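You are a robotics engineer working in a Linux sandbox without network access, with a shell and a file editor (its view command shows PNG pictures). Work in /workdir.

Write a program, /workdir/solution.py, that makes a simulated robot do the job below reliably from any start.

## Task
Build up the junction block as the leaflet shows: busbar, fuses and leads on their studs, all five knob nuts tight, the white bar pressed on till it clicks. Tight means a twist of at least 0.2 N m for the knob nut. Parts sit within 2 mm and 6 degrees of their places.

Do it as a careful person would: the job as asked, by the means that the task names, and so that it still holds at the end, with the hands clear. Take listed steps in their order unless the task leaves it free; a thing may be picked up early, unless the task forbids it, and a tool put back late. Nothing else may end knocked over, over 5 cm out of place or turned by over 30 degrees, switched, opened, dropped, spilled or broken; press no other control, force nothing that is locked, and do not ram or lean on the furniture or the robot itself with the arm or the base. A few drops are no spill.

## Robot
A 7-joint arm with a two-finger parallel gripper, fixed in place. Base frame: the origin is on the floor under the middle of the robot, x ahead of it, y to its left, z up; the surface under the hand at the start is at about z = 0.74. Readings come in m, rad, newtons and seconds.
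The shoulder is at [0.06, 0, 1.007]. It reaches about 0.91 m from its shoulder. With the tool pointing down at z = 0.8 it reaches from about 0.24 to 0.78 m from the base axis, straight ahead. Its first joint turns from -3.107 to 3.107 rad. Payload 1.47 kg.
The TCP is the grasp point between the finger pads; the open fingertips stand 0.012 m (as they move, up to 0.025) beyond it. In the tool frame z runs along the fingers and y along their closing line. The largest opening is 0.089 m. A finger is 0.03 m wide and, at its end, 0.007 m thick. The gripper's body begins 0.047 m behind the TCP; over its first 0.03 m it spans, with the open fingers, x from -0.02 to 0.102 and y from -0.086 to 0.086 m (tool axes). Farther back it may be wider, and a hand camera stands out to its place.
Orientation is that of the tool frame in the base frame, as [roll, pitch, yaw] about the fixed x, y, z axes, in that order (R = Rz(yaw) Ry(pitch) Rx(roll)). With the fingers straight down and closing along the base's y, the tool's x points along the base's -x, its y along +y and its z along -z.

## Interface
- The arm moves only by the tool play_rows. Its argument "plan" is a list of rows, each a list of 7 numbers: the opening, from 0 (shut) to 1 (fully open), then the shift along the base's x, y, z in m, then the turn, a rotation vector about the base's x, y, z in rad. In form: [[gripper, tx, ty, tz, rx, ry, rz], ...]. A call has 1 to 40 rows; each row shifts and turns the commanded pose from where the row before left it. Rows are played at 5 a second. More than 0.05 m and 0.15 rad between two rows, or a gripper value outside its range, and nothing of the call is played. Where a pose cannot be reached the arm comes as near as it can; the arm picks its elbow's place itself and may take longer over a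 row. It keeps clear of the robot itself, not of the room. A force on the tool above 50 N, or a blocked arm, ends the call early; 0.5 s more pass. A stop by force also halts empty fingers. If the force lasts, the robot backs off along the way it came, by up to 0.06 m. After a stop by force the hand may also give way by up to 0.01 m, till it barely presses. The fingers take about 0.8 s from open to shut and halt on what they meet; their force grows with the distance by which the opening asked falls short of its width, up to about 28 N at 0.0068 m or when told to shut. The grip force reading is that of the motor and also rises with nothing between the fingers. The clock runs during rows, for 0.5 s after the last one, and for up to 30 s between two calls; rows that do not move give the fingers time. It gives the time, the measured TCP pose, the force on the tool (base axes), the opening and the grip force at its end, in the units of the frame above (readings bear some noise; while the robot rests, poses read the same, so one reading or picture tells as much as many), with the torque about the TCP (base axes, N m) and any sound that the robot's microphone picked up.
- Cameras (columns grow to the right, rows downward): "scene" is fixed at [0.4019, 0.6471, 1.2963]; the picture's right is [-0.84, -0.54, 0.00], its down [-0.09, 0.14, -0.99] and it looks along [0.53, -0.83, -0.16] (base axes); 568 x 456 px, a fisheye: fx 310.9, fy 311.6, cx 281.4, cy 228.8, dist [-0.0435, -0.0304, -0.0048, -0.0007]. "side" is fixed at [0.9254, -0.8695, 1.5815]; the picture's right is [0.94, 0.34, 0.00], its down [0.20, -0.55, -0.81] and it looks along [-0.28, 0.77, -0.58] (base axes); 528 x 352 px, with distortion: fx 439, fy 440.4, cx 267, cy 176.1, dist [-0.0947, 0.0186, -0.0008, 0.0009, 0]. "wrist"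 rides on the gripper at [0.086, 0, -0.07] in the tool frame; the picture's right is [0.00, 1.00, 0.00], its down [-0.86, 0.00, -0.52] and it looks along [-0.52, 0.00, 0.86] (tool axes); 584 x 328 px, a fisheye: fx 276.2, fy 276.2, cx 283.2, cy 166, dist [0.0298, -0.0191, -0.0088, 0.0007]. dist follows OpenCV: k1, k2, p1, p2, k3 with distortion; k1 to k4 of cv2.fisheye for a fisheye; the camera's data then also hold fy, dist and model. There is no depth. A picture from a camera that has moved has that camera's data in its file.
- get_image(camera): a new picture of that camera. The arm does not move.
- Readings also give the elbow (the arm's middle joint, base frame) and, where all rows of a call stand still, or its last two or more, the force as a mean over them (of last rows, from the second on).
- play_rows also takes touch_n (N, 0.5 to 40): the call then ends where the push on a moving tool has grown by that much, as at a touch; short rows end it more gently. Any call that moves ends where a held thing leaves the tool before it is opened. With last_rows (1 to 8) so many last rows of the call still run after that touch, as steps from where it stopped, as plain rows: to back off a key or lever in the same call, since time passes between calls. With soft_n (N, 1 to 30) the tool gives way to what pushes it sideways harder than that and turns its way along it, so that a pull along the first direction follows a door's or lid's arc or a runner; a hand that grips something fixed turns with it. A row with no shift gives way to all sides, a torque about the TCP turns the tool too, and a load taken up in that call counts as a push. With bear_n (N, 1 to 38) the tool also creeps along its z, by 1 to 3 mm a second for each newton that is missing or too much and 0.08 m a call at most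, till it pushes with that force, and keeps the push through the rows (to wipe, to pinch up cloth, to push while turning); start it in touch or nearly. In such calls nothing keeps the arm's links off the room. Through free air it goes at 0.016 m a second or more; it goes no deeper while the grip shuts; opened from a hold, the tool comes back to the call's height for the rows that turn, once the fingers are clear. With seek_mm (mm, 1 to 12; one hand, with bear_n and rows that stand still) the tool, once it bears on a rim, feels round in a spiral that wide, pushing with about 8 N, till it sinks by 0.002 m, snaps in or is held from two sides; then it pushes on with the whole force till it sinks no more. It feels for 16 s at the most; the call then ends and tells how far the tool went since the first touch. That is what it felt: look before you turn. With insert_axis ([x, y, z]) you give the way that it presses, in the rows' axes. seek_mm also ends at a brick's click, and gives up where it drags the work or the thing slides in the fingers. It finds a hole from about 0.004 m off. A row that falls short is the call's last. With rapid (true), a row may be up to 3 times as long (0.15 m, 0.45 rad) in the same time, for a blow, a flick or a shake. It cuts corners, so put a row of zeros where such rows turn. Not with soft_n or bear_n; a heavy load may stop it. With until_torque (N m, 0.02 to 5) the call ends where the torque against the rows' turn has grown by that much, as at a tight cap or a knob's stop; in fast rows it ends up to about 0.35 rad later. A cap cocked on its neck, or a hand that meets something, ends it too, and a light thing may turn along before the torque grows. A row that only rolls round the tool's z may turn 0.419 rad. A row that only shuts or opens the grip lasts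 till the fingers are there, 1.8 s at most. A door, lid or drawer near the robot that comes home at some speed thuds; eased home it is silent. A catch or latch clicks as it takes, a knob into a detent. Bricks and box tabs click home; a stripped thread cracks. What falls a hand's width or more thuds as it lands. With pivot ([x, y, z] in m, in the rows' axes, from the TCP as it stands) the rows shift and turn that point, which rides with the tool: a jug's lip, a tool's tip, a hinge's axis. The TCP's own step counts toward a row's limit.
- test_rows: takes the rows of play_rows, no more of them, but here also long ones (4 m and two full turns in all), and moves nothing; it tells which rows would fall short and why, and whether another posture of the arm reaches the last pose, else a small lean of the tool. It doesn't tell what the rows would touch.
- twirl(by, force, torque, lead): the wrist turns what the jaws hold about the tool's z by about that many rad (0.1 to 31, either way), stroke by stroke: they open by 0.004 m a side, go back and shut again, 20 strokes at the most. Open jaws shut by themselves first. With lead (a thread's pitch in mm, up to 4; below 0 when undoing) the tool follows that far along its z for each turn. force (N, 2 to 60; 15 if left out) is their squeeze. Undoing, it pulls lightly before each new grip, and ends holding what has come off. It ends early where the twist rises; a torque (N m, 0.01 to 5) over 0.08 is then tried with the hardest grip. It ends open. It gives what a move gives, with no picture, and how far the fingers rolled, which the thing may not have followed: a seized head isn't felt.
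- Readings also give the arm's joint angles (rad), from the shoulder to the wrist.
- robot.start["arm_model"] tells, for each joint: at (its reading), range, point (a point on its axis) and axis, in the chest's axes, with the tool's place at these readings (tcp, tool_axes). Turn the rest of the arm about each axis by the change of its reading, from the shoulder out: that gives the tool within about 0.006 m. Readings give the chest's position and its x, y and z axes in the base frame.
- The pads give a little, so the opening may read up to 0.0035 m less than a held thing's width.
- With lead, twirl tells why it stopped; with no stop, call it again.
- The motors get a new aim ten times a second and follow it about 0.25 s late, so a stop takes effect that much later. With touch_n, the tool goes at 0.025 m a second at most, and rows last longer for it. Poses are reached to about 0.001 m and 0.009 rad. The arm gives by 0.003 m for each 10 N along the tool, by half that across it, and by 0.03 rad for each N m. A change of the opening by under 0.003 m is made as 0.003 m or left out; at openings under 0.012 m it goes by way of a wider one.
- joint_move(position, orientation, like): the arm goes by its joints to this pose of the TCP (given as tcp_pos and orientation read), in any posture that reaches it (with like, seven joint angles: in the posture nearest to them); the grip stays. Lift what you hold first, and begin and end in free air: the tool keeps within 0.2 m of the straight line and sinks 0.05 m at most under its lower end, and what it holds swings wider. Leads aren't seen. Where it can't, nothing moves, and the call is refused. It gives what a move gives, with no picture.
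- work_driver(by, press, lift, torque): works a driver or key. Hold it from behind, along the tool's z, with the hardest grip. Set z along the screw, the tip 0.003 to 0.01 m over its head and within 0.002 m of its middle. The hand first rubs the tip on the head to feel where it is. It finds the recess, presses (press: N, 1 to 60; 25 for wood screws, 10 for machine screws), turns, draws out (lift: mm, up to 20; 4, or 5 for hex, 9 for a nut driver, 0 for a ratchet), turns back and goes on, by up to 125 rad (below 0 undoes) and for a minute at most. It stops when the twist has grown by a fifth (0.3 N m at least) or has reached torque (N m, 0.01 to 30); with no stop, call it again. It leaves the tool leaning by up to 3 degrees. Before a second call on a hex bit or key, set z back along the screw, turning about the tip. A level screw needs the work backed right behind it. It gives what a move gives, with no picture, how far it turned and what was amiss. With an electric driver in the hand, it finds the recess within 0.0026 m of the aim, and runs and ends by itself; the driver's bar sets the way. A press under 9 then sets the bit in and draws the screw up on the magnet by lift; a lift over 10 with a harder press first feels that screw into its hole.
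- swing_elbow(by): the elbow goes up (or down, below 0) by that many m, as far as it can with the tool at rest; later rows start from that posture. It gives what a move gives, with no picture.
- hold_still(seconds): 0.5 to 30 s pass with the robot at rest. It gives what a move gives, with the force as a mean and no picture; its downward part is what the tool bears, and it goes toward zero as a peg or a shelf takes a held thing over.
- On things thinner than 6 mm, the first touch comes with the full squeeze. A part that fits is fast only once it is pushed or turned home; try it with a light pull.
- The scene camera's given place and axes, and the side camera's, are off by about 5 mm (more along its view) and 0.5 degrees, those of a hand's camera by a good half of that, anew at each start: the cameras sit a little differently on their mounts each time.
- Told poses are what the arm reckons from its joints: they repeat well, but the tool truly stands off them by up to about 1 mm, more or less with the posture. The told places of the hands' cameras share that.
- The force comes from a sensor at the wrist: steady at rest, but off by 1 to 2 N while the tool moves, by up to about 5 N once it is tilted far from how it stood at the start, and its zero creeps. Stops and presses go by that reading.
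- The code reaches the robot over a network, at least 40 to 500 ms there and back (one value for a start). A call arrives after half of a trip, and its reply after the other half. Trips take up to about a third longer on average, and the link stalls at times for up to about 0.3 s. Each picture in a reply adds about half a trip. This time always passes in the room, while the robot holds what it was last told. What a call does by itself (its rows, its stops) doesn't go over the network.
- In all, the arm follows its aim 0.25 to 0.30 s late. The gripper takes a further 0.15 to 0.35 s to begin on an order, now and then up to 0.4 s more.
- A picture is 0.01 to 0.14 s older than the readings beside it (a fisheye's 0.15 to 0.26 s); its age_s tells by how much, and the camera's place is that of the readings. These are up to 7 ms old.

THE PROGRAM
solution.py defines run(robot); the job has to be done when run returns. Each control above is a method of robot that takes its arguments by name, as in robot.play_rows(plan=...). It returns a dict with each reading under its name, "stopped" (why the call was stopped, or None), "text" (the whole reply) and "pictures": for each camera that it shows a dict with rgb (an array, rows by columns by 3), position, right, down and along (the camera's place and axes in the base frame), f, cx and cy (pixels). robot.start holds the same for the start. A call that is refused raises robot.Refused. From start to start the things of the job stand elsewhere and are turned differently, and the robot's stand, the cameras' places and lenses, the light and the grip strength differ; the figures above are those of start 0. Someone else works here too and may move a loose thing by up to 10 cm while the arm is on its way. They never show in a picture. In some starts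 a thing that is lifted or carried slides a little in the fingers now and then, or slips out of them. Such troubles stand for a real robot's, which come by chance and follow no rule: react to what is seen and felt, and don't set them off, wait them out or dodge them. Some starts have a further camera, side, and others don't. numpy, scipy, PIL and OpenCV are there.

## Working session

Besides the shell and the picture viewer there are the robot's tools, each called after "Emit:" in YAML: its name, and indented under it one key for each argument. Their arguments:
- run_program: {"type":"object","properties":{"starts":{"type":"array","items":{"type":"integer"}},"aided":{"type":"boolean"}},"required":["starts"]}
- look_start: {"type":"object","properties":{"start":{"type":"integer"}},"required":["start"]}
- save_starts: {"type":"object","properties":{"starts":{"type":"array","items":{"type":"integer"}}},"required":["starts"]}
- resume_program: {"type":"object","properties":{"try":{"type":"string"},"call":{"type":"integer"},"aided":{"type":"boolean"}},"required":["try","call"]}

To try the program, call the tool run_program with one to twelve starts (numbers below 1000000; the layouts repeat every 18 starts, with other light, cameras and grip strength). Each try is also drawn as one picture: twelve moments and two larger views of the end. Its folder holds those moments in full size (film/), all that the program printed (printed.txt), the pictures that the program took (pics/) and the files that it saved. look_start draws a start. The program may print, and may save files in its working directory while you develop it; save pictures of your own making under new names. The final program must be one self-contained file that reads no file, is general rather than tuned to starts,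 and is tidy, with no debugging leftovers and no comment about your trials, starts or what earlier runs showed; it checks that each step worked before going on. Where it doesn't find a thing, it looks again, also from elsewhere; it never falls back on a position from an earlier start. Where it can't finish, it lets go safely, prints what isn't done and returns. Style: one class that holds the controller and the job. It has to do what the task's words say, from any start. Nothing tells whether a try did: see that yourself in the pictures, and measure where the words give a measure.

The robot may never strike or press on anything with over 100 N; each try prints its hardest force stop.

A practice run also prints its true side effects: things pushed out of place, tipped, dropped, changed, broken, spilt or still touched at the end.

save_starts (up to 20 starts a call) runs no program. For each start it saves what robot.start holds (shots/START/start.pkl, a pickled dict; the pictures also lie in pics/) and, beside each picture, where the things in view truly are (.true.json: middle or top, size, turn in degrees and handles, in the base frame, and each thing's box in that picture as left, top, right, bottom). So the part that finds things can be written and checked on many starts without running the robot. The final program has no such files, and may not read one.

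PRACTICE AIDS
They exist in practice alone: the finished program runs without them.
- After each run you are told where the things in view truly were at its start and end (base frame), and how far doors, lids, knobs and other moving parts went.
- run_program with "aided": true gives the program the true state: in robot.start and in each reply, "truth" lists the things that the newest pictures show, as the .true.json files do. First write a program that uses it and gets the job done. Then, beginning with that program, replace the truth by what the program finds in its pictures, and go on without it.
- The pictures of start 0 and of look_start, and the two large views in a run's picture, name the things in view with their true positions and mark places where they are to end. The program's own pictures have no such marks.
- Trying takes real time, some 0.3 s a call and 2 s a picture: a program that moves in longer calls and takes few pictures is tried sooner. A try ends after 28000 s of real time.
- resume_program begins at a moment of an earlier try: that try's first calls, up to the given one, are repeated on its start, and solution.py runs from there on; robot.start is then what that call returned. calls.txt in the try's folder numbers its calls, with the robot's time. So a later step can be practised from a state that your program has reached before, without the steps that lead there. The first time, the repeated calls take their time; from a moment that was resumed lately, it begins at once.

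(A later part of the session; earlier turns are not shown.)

View /workdir/v/a.png

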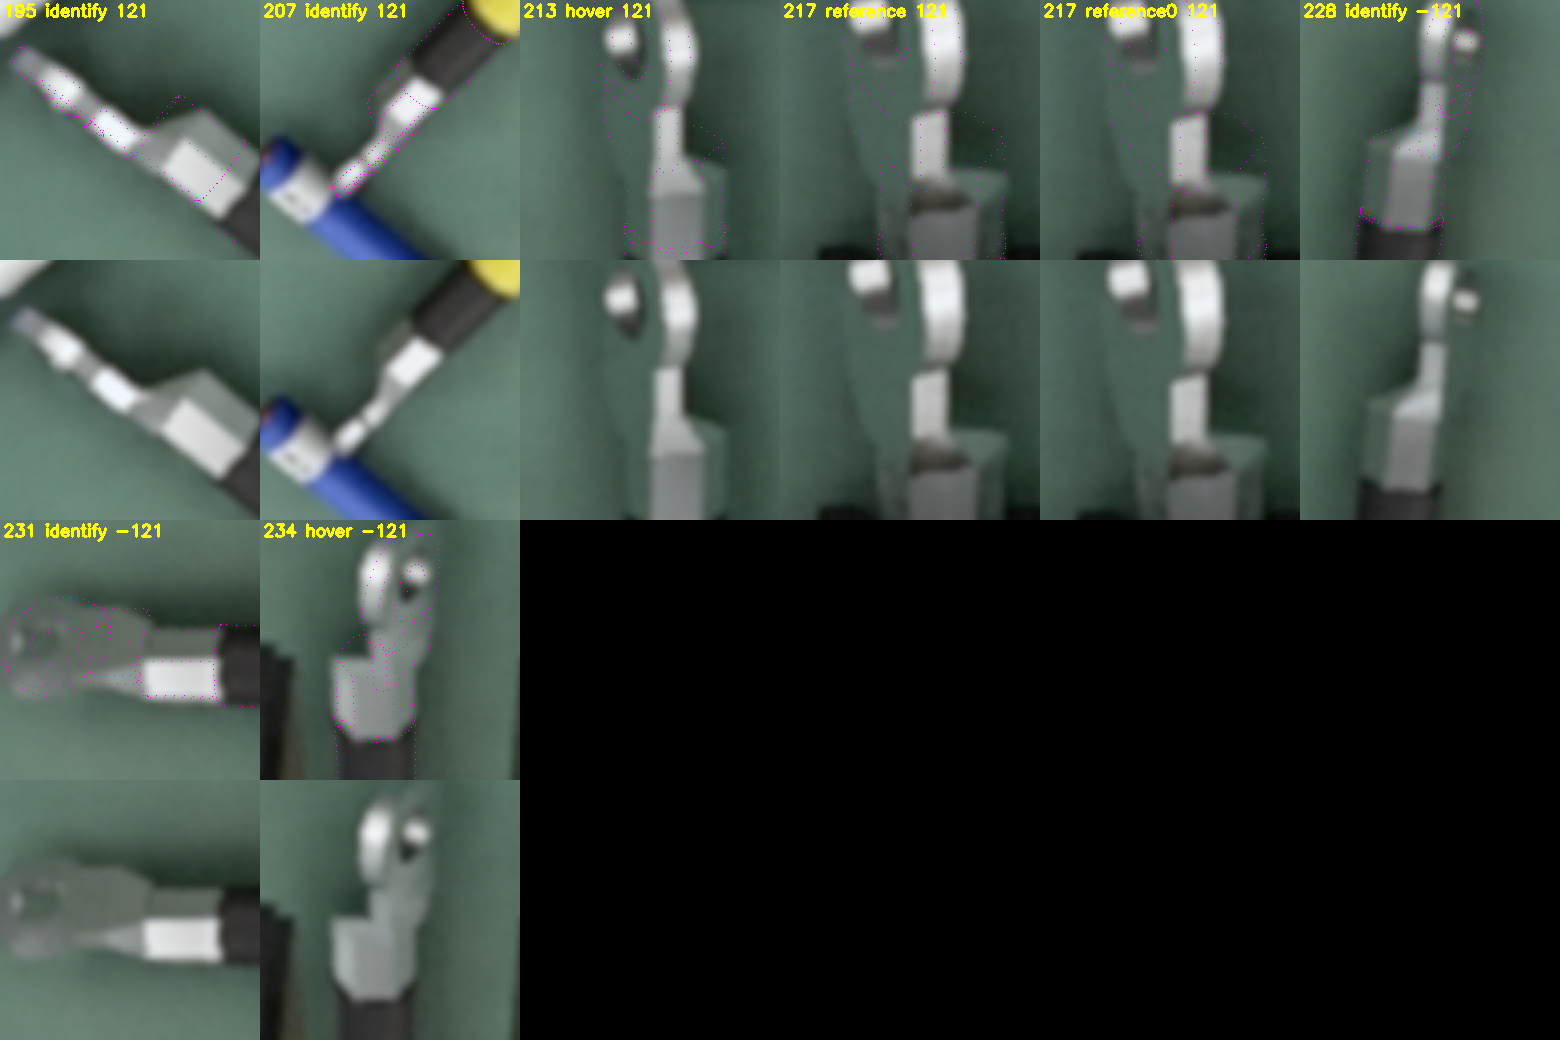

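```bash
cd /workdir && wc -l src/*.py && cat dev/mk.sh && cat src/a_geometry.py
```

```text
  250 src/a_geometry.py
  246 src/b_vision.py
  835 src/c_job.py
   91 src/z_dev.py
 1422 total
#!/bin/bash
cat /workdir/src/[a-z]_*.py ${1:+/workdir/dev/tests/$1.py} > /workdir/solution.py && python -m py_compile /workdir/solution.py && wc -l /workdir/solution.py
mkdir -p /workdir/old && cp /workdir/solution.py /workdir/old/$(date +%d_%H%M%S).py
"""Builds up the junction block: busbar, two fuses, three leads, five knob nuts, white bar.

Everything is found with the wrist camera, by comparing its pictures with solid models of the
things on the table. Lengths are in mm, angles in rad, and poses are 4 x 4 matrices.
"""
from itertools import islice, product
from types import SimpleNamespace as Record

import cv2
import numpy as np
from numpy import pi
from numpy.linalg import inv, norm

# ---------------------------------------------------------------------------------------- poses


def shift(x=0.0, y=0.0, z=0.0):
    pose = np.eye(4)
    pose[:3, 3] = x, y, z
    return pose


def turn(x=0.0, y=0.0, z=0.0):
    """The turn by the rotation vector (x, y, z)."""
    pose = np.eye(4)
    pose[:3, :3] = cv2.Rodrigues(np.array([x, y, z], float))[0]
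    return pose


def rotation_vector(pose):
    return cv2.Rodrigues(np.ascontiguousarray(pose[:3, :3]))[0].ravel()


def carried(pose, points):
    return np.asarray(points, float) @ pose[:3, :3].T + pose[:3, 3]


def bearing(vector):
    return np.arctan2(vector[1], vector[0])


def wrapped(angle):
    return (angle + pi) % (2 * pi) - pi


def tilt(pose):
    """The angle between the pose's z axis and the vertical."""
    return np.arccos(np.clip(pose[2, 2], -1, 1))


def list_angle(pose):
    """How far the pose is rolled about its own x axis from upright."""
    return np.arctan2(pose[2, 1], pose[2, 2])


def hand(heading, pitch=0.0):
    """The tool pointing down with its camera toward heading; pitch swings the fingers that way."""
    return turn(z=heading) @ turn(y=-pitch) @ np.diag([1.0, -1.0, -1.0, 1.0])


# --------------------------------------------------------------------------------------- solids

# How each material may look in a picture that is balanced to make the mat look like MAT.
MAT = (70, 98, 84)
GREYS = [(12, 12, 12), (30, 31, 31), (52, 53, 55), (85, 85, 87), (130, 132, 134), (185, 188, 192),
         (240, 240, 240)]
LOOKS = {
    'mat': [MAT, (40, 58, 49), (105, 135, 120)],
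    'black': GREYS[:3],
    'slate': GREYS[:4],
    'white': GREYS[3:],
    'steel': GREYS[2:],
    'yellow': [(200, 190, 60), (130, 118, 30), (235, 230, 120)],
    'blue': [(43, 70, 155), (25, 40, 90), (90, 120, 190)],
    'red': [(175, 58, 55), (100, 25, 22)],
    'green': [(45, 112, 64), (55, 160, 85), (105, 175, 125)],
    'copper': [(126, 65, 29), (215, 140, 80), (70, 40, 18)],
    'brass': [(150, 115, 45), (66, 50, 20), (130, 118, 30), (70, 40, 18)],
}
MATERIALS = [*LOOKS, 'any']
SAMPLES = sorted({rgb for looks in LOOKS.values() for rgb in looks})
SAMPLE_USE = np.array([[rgb in looks for looks in LOOKS.values()] for rgb in SAMPLES], np.float32)


def prism(bottom, top, material):
    """The convex solid between two polygons. With the material None it is a hole."""
    bottom, top = np.array(bottom, float), np.array(top, float)
    n = len(bottom)
    i, j = np.arange(n), np.roll(np.arange(n), -1)
    corners = np.vstack([bottom, top])
    normals = np.vstack([np.cross(bottom[j] - bottom, top - bottom)]
                        + [np.cross(end[1] - end[0], end[2] - end[1]) for end in (bottom, top)])
    on_face = np.vstack([bottom, bottom[:1], top[:1]])
    outward = np.sign(((on_face - corners.mean(0)) * normals).sum(1))
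    normals *= (outward / norm(normals, axis=1))[:, None]
    return Record(
        corners=corners, material=material,
        planes=np.c_[normals, -(normals * on_face).sum(1)],
        edges=np.vstack([np.c_[i, j], np.c_[i + n, j + n], np.c_[j, j + n]]),
        edge_faces=np.vstack([np.c_[i, np.full(n, n)], np.c_[i, np.full(n, n + 1)], np.c_[i, j]]))


def box(xs, ys, zs, material, inset=(0, 0)):
    """A box whose bottom and top may be drawn in all round."""
    (x0, x1), (y0, y1) = sorted(xs), sorted(ys)
    return prism(*[[(x0 + c, y0 + c, z), (x1 - c, y0 + c, z), (x1 - c, y1 - c, z),
                    (x0 + c, y1 - c, z)] for z, c in zip(zs, inset)], material)


def bevelled_box(xs, ys, zs, material, bevel):
    return [box(xs, ys, (zs[0], zs[1] - bevel), material),
            box(xs, ys, (zs[1] - bevel, zs[1]), material, (0, bevel))]


def ring(radius, sides):
    angles = np.arange(sides) * 2 * pi / sides
    return radius * np.c_[np.cos(angles), np.sin(angles)]


def post(x, y, zs, radius, material, top_radius=None):
    """An upright cylinder or cone."""
    return prism(*[np.c_[ring(r, 24) + (x, y), np.full(24, z)]
                   for z, r in zip(zs, (radius, top_radius or radius))], material)


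def rod(xs, z, radius, material, sides=24):
    """A cylinder along x."""
    return prism(*[np.c_[np.full(sides, x), ring(radius, sides) + (0, z)] for x in xs], material)


def between(a, b, spacing):
    """Evenly spread points on the lines from the points a to the points b."""
    count = int(np.ceil(np.max(norm(b - a, axis=-1)) / spacing))
    return (a + np.multiply.outer((np.arange(count) + 0.5) / count, b - a)).reshape(-1, 3)


def model(solids, spacing=3.0):
    """A shape: its solids, points on their edges for the camera and on their skin for the hand."""
    marks, skin = [], []
    for solid in solids:
        for (a, b), faces in zip(solid.corners[solid.edges], solid.planes[solid.edge_faces]):
            sharp = faces[0, :3] @ faces[1, :3] < 0.75
            if sharp or solid.material:
                marks += [[*point, *(b - a) / norm(b - a), *faces.ravel(), sharp,
                           solid.material is None] for point in between(a, b, spacing / 2)]
        if solid.material:
            ends = np.array(np.split(solid.corners, 2)).swapaxes(0, 1)
            rims = np.vstack([ends, between(ends, np.roll(ends, 1, 0), spacing).reshape(-1, 2, 3)])
            skin += [rims.reshape(-1, 3), between(rims, rims.mean(0), 2 * spacing),
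                     between(rims[:, 0], rims[:, 1], spacing)]
    skin = np.vstack(skin)
    skin = skin[np.unique((skin / spacing * 1.5).round(), axis=0, return_index=True)[1]]
    corners = np.vstack([solid.corners for solid in solids if solid.material])
    low, high = corners.min(0), corners.max(0)
    return Record(solids=solids, marks=np.array(marks), skin=skin, corners=corners, low=low,
                  high=high, middle=(low + high) / 2, radius=norm(high - low) / 2)


# --------------------------------------------------------------------------------------- things

DECK = 30.0
STUDS = [(0, 55, 40), (0, 0, 40), (0, -55, 40), (-51, 55, 43), (-51, -55, 43)]


def block_model():
    """The origin lies on the table under the middle rear stud; x points away from the cradle."""
    solids = [box((-153.6, 32.6), (-107.7, 107.7), (0, 7.6), 'white'),
              *bevelled_box((-73, 22.6), (-88, 88), (7.6, DECK), 'slate', 3),
              box((-144, -73), (-88, 88), (7.6, 20.6), 'slate'),
              box((-144, -128), (-88, 88), (20.6, 44.2), 'slate')]
    for x, y, seat in STUDS:
        solids += [post(x, y, (DECK, seat), 11, 'slate'),
                   post(x, y, (seat, seat + 13.2), 4, 'steel')]
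    for side in (1, -1):
        solids += [box((-144, -128), (side * a, side * b), (44.2, 59), 'slate')
                   for a, b in ((7.25, 47.75), (62.25, 88))]
        solids += [post(-136, side * 77, (59, 66.2), 3.6, 'steel'),
                   post(-136, side * 77, (66.2, 70), 3.6, 'steel', 2)]
        solids += [post(x, side * 101.5, (7.6, 10.5), 3.5, 'slate') for x in (-147, 25.8)]
    return model(solids, 4.0)


def busbar_model():
    return model([box((-67, 67), (-10, 10), (0, 3), 'copper')]
                 + [post(x, 0, (0, 3), 4.5, None) for x in (-55, 0, 55)])


def fuse_model(colour):
    solids = bevelled_box((-14, 14), (-9.5, 9.5), (0, 13.6), colour, 1.5)
    for side in (1, -1):
        solids += [box((side * 14, side * 20.7), (-7, 7), (3, 4.1), 'steel'),
                   post(side * 25.5, 0, (3, 4.1), 8.5, 'steel'),
                   post(side * 25.5, 0, (3, 4.1), 4.4, None)]
    return model(solids)


def lead_model(colour, length):
    """The origin lies under the middle of the ring; the cable runs along -x."""
    return model([post(0, 0, (0, 2.4), 9, 'steel'), post(0, 0, (0, 2.4), 4.35, None),
                  box((-14, -6.2), (-6.5, 6.5), (0, 2.4), 'steel'),
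                  rod((-26, -14), 6.3, 6, 'steel', 6), rod((-48.5, -26), 6.3, 6.5, 'black'),
                  rod((16 - length, -48.5), 6.3, 6.3, colour),
                  rod((5 - length, 16 - length), 6.3, 6.3, 'white'),
                  rod((-length, 5 - length), 6.3, 6.3, colour)])


def nut_model():
    return model([post(0, 0, (0, 4.8), 7.8, 'brass'), post(0, 0, (4.8, 15.8), 7.9, 'black', 8.9),
                  post(0, 0, (15.8, 26.3), 13.45, 'black'),
                  post(0, 0, (26.3, 27.5), 13.45, 'black', 12.4)])


def bar_model():
    return model([box((-88, 88), (-8, 8), (0, 14), 'white')]
                 + [post(x, 0, (0, 14), 3.9, None) for x in (-77, 77)])


def leaflet_model(material):
    """The origin lies in the middle of the foot of the printed face, which leans toward +x."""
    section = [(0, 0), (193, 0), (160, 265)]
    return model([prism(*[[(x, y, z) for x, z in section] for y in (-210, 210)], material)], 8.0)


TIP = 24.5      # how far the shut fingers stand out beyond the TCP
FULL_OPENING = 88.8


def tip_length(opening):
    return np.interp(opening, [31, 53, 70, 89], [TIP, 22.5, 18.7, 12.6])


def finger_boxes(opening):
    """Low and high corners of the boxes that make up the finger on the tool's +y side."""
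    return np.array([[(-half, opening / 2, -47), (half, opening / 2 + thick, tip_length(opening) - back)]
                     for half, thick, back in ((15, 7, 0), (15, 12.5, 13), (19, 22, 36), (20, 45, 52))])


def body_boxes(opening):
    """The same for the rest of the hand, with its camera."""
    half = 58 + 0.32 * opening
    return np.array([[(-20, 0, -77), (102, half, -47)], [(-45, 0, -130), (120, half, -77)],
                     [(-45, 0, -280), (45, 50, -130)]])


SHAPES = {'block': block_model(), 'board': model([box((-100, 100), (-47.5, 47.5), (0, 8), 'white')]),
          'busbar': busbar_model(), 'nut': nut_model(), 'bar': bar_model(),
          **{colour + ' fuse': fuse_model(colour) for colour in ('blue', 'yellow', 'green')},
          **{colour + ' lead': lead_model(colour, length)
             for colour, length in (('blue', 135), ('yellow', 135), ('red', 186))}}
```

```bash
cd /workdir && cat src/b_vision.py
```

```text
# --------------------------------------------------------------------------------------- vision


def project(view, points):
    """The pixels of points in a fisheye picture."""
    x, y, z = np.moveaxis(carried(inv(view.camera), points), -1, 0)
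    across = np.hypot(x, y) + 1e-9
    angle = np.minimum(np.arctan2(across, z), 1.25)
    scale = angle * np.polyval([*view.dist[::-1], 1], angle * angle) / across
    return np.stack([x * scale, y * scale], -1) * view.focal + view.centre


def in_picture(view, pixels):
    size = np.array(view.image.shape[1::-1])
    return (((pixels > 2) & (pixels < size - 3)).all(-1)
            & (norm((pixels - view.centre) / view.focal, axis=-1) < 1.0))


def sampled(view, pixels):
    return cv2.remap(view.image, pixels.astype(np.float32), None, cv2.INTER_CUBIC)


def material_odds(rgb):
    """For each pixel, how well it goes with each of the MATERIALS, from 0 to 1."""
    def features(colours):
        r, g, b = np.moveaxis(np.log(np.maximum(colours, 0, dtype=np.float32) + 10), -1, 0)
        return np.stack([r - g, b - g, (r + g + b) * 0.15], -1)

    seen, known = features(rgb), features(np.array(SAMPLES, np.float32))
    nearness = (2 * seen @ known.T - (known * known).sum(1)) / 0.012
    odds = np.exp(nearness - nearness.max(-1, keepdims=True))
    odds = odds @ SAMPLE_USE / odds.sum(-1, keepdims=True)
    return np.dstack([odds, np.ones_like(odds[..., 0])])


def grid(centre, half, step):
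    """A level square of cells, on which pictures and models are compared."""
    count = 2 * int(half / step) + 1
    return Record(corner=np.array(centre[:2]) - count // 2 * step, z=centre[2], step=step,
                  count=count)


def paint(area, eye, things, ground=-1):
    """The material that the things show in each cell of the area, as seen from the eye."""
    canvas = np.full((area.count, area.count), ground, np.int16)
    solids = [(carried(thing.pose, solid.corners), solid)
              for thing in things for solid in thing.shape.solids if solid.material]
    ceiling = eye[2] - 10
    for corners, solid in sorted(solids, key=lambda entry: entry[0][:, 2].max()):
        below = corners[:, 2] < ceiling
        if not below.all():
            a, b = np.moveaxis(corners[solid.edges[np.ptp(1 * below[solid.edges], 1) > 0]], 1, 0)
            corners = np.vstack([corners[below],
                                 a + (b - a) * (ceiling - a[:, 2:]) / (b - a)[:, 2:]])
        if below.any():
            flat = eye[:2] + (corners - eye)[:, :2] * (area.z - eye[2]) / (corners - eye)[:, 2:]
            cells = ((flat - area.corner) / area.step * 16).round().astype(np.int32)
            cv2.fillConvexPoly(canvas, cv2.convexHull(cells), MATERIALS.index(solid.material),
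                               shift=4)
    return canvas


def evidence(view, area, known):
    """How much better each material explains each cell than the known things do, how well it
    goes with the cell at all, and how sharply the cell is seen."""
    x, y = np.meshgrid(*(area.corner[:, None] + np.arange(area.count) * area.step))
    points, eye = np.dstack([x, y, np.full_like(x, area.z)]), view.camera[:3, 3]
    pixels = project(view, points)
    odds = material_odds(sampled(view, pixels))
    expected = paint(area, eye, known, MATERIALS.index('any'))
    gain = odds - np.take_along_axis(odds, expected[..., None], 2)
    seen = in_picture(view, pixels) & (paint(area, eye, [view.fingers]) < 0)
    sharpness = seen * (eye[2] - area.z) / norm(points - eye, axis=2) ** 3
    return gain, odds, sharpness.astype(np.float32)


def mosaic(views, area, known):
    """The gain and the odds of several views, merged, by the material's name."""
    total, weight = np.zeros((2, area.count, area.count, len(MATERIALS)), np.float32), 0
    for view in views:
        gain, odds, sharpness = evidence(view, area, known)
        total, weight = total + np.stack([gain, odds]) * sharpness[..., None], weight + sharpness
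    return [dict(zip(MATERIALS, np.moveaxis(layers, 2, 0) / np.maximum(weight, 1e-12)))
            for layers in total]


def blobs(area, mask, width):
    """The outlines of the patches of a mask that are at least so wide, the largest first."""
    kernel = cv2.getStructuringElement(cv2.MORPH_ELLIPSE, (int(width / area.step) | 1,) * 2)
    mask = cv2.morphologyEx(mask.astype(np.uint8), cv2.MORPH_CLOSE, np.ones((3, 3)))
    mask = cv2.morphologyEx(mask, cv2.MORPH_OPEN, kernel)
    found = cv2.findContours(mask, cv2.RETR_EXTERNAL, cv2.CHAIN_APPROX_NONE)[0]
    return [(outline[:, 0] * area.step + area.corner).astype(np.float32)
            for outline in sorted(found, key=cv2.contourArea, reverse=True)]


def match(shape, poses, span, step, views, known):
    """Slides the shape, in each of the poses, up to span over the table, and returns the place that
    explains the views best: its pose, its score, the part of its silhouette that is news and the
    part that has the right colour."""
    slack = int(span / step)
    centre = np.mean([carried(pose, shape.middle) for pose in poses], 0)
    inner = grid(centre, 1.4 * shape.radius + 15, step)
    outer = grid(centre, (inner.count // 2 + slack + 0.5) * step, step)
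    layers = []
    for view in views:
        if in_picture(view, project(view, carried(poses[0], shape.corners))).any():
            gain, odds, sharpness = evidence(view, outer, known)
            weight = (sharpness > 0) * sharpness.max()
            layers.append((view.camera[:3, 3], gain * weight[..., None], odds, weight))
    results = []
    for pose in poses if layers else []:
        scores, stamps = np.zeros((2 * slack + 1,) * 2), []
        for eye, gain, _, _ in layers:
            stamps.append(paint(inner, eye, [Record(shape=shape, pose=pose)]))
            for material in np.unique(stamps[-1])[1:]:
                stamp = np.uint8(stamps[-1] == material)
                x, y, w, h = cv2.boundingRect(stamp)
                scores += cv2.matchTemplate(
                    gain[y:y + h + 2 * slack, x:x + w + 2 * slack, material].astype(np.float32),
                    np.float32(stamp[y:y + h, x:x + w]), cv2.TM_CCORR)
        row, column = np.unravel_index(scores.argmax(), scores.shape)
        size, right = 1e-12, 0
        for (_, _, odds, weight), stamp in zip(layers, stamps):
            y, x = np.nonzero(stamp >= 0)
            size += weight[y + row, x + column].sum()
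            right += weight[y + row, x + column] @ odds[y + row, x + column, stamp[y, x]]
        results.append(Record(pose=shift((column - slack) * step, (row - slack) * step) @ pose,
                              score=scores.max() * step ** 2, news=scores.max() / size,
                              right=right / size))
    return sorted(results, key=lambda result: -result.score)


def hidden(points, eye, things):
    """Which points the things hide from the eye."""
    def crossing(solid):
        start, slope = local @ solid.planes[:, :3].T + solid.planes[:, 3], ray @ solid.planes[:, :3].T
        reach = -start / np.where(abs(slope) < 1e-9, 1e-9, slope)
        return (np.where(slope < 0, reach, 0).max(1).clip(0),
                np.where(slope >= 0, reach, length[:, None]).min(1))

    result, length = np.zeros(len(points), bool), norm(eye - points, axis=1)
    for thing in things:
        local = carried(inv(thing.pose), points)
        ray = (carried(inv(thing.pose), eye) - local) / length[:, None]
        along = ((thing.shape.middle - local) * ray).sum(1).clip(0)
        if norm(local + ray * along[:, None] - thing.shape.middle, axis=1).min() > thing.shape.radius:
            continue
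        holes = [crossing(solid) for solid in thing.shape.solids if not solid.material]
        for enter, leave in (crossing(solid) for solid in thing.shape.solids if solid.material):
            blocked = leave - enter > 0.2
            for opens, closes in holes:
                blocked &= (opens - enter > 0.2) | (leave - closes > 0.2)
            result |= blocked
    return result


def visible_marks(view, thing, known):
    """The points on the thing's edges that show in the view, and the edges' directions."""
    marks, eye = thing.shape.marks, view.camera[:3, 3]
    first, second = (marks[:, 6:14].reshape(-1, 2, 4) @ (inv(thing.pose) @ [*eye, 1]) > 0).T
    marks = marks[(first != second) | (marks[:, 14] > 0) & (first | (marks[:, 15] > 0))]
    marks = marks[in_picture(view, project(view, carried(thing.pose, marks[:, :3])))]
    if len(marks):
        marks = marks[~hidden(carried(thing.pose, marks[:, :3]), eye, [thing, view.fingers, *known])]
    return marks[:, :6]


def edge_offsets(view, pixels, normals, search):
    """How far along the normals the picture's edges lie from the pixels, and how clear they are."""
    steps = np.arange(-search - 1, search + 1.01, 0.5)
    lines = pixels[:, None] + steps[:, None] * normals[:, None]
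    sideways = normals[:, None, ::-1] * [-1, 1]
    profile = np.mean([sampled(view, lines + side * sideways) for side in (-1, 0, 1)], 0).clip(0)
    slope, light_slope = (norm(p[:, 2:] - p[:, :-2], axis=2) for p in (profile, profile ** 2.2))
    peaks = (slope[:, 1:-1] >= slope[:, :-2]) & (slope[:, 1:-1] > slope[:, 2:])
    merit = peaks * slope[:, 1:-1] * np.exp(-0.7 * (steps[2:-2] / search) ** 2)
    row, best = np.arange(len(pixels)), merit.argmax(1) + 1
    strength = slope[row, best] * (merit.max(1) > 0)
    # Blur acts on light, not on pixel values, so the edge lies where the light changes fastest.
    for _ in range(2):
        best += light_slope[row[:, None], best[:, None] + [-1, 0, 1]].argmax(1) - 1
        best = best.clip(1, slope.shape[1] - 2)
    before, at, after = (light_slope[row, best + k] for k in (-1, 0, 1))
    fraction = 0.25 * (before - after) / np.minimum(before - 2 * at + after, -1e-6)
    return steps[best + 1] + fraction.clip(-0.3, 0.3), np.minimum(strength / 15, 1) * (strength > 4)


def fit_edges(shape, pose, views, known, freedom, axes=None, mount_freedom=(1e-6,) * 6,
              searches=(4, 3, 2, 1.5)):
    """Moves the shape till its edges lie on those in the views. The freedoms tell how far it may
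    be off along and about the axes, and how far the camera may be off on its mount. Returns the
    pose, the correction of the mount and the part of the edges that was found."""
    axes = shift(*carried(pose, shape.middle)) if axes is None else axes
    stiffness = 1 / np.r_[freedom, mount_freedom] ** 2
    sights = [(view, visible_marks(view, Record(shape=shape, pose=pose), known)) for view in views]
    sights = [(view, marks) for view, marks in sights if len(marks)]
    state, fit = np.zeros(12), Record(pose=pose, mount=np.eye(4), support=0.0)
    for search in searches if sights else []:
        rows = []
        for view, marks in sights:
            view = Record(**{**vars(view), 'camera': view.camera @ fit.mount})
            points = carried(fit.pose, marks[:, :3])
            pixels = project(view, points)
            motion = np.dstack([project(view, points + 0.1 * axis) - pixels for axis in np.eye(3)]) * 10
            normals = np.einsum('nij,nj->ni', motion, marks[:, 3:] @ fit.pose[:3, :3].T)[:, ::-1] * [-1, 1]
            normals /= norm(normals, axis=1, keepdims=True) + 1e-12
            pull = np.einsum('ni,nij->nj', normals, motion)
            levers = [sign * part @ frame[:3, :3] for frame, sign in ((axes, 1), (view.camera, -1))
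                      for part in (pull, np.cross(points - frame[:3, 3], pull))]
            rows.append(np.column_stack([*levers, *edge_offsets(view, pixels, normals, search)]))
        rows = np.vstack(rows)
        lever, offsets, clarity, change = rows[:, :12], rows[:, 12], rows[:, 13], np.zeros(12)
        for _ in range(6):
            weight = clarity / (1 + ((offsets - lever @ change) / (0.3 * search)) ** 2) ** 2
            change = np.linalg.solve(lever.T @ (lever * weight[:, None]) + np.diag(stiffness),
                                     lever.T @ (weight * offsets) - stiffness * state)
        state += change
        fit = Record(pose=axes @ shift(*state[:3]) @ turn(*state[3:6]) @ inv(axes) @ pose,
                     mount=shift(*state[6:9]) @ turn(*state[9:]),
                     support=np.mean(clarity * (abs(offsets - lever @ change) < 0.7)))
    return fit


def make_view(picture, tool, opening, balance, mount):
    """A picture with its camera, and the fingers that stand in its way."""
    camera = np.eye(4)
    camera[:3] = np.c_[picture['right'], picture['down'], picture['along'],
                       1000 * np.array(picture['position'])]
    solids = [box(corners[:, 0], side * corners[:, 1], corners[:, 2], 'any')
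              for corners in finger_boxes(opening + 1) for side in (1, -1)]
    fingers = Record(pose=tool, shape=Record(solids=solids, middle=np.zeros(3), radius=150))
    return Record(image=cv2.GaussianBlur(np.float32(picture['rgb']), (0, 0), 0.5) * balance,
                  camera=camera @ mount, fingers=fingers, dist=picture['dist'],
                  focal=np.array([picture['f'], picture['fy']]),
                  centre=np.array([picture['cx'], picture['cy']]))


def colour_balance(views):
    """The gains for red, green and blue that make the mat look like MAT."""
    pixels = np.vstack([view.image[::4, ::4].reshape(-1, 3) for view in views])
    red, green, blue = pixels.T
    greenish = (green > 1.15 * red) & (green > 0.95 * blue) & (green > 35)
    return np.float32(MAT / np.median(pixels[greenish], 0))
```

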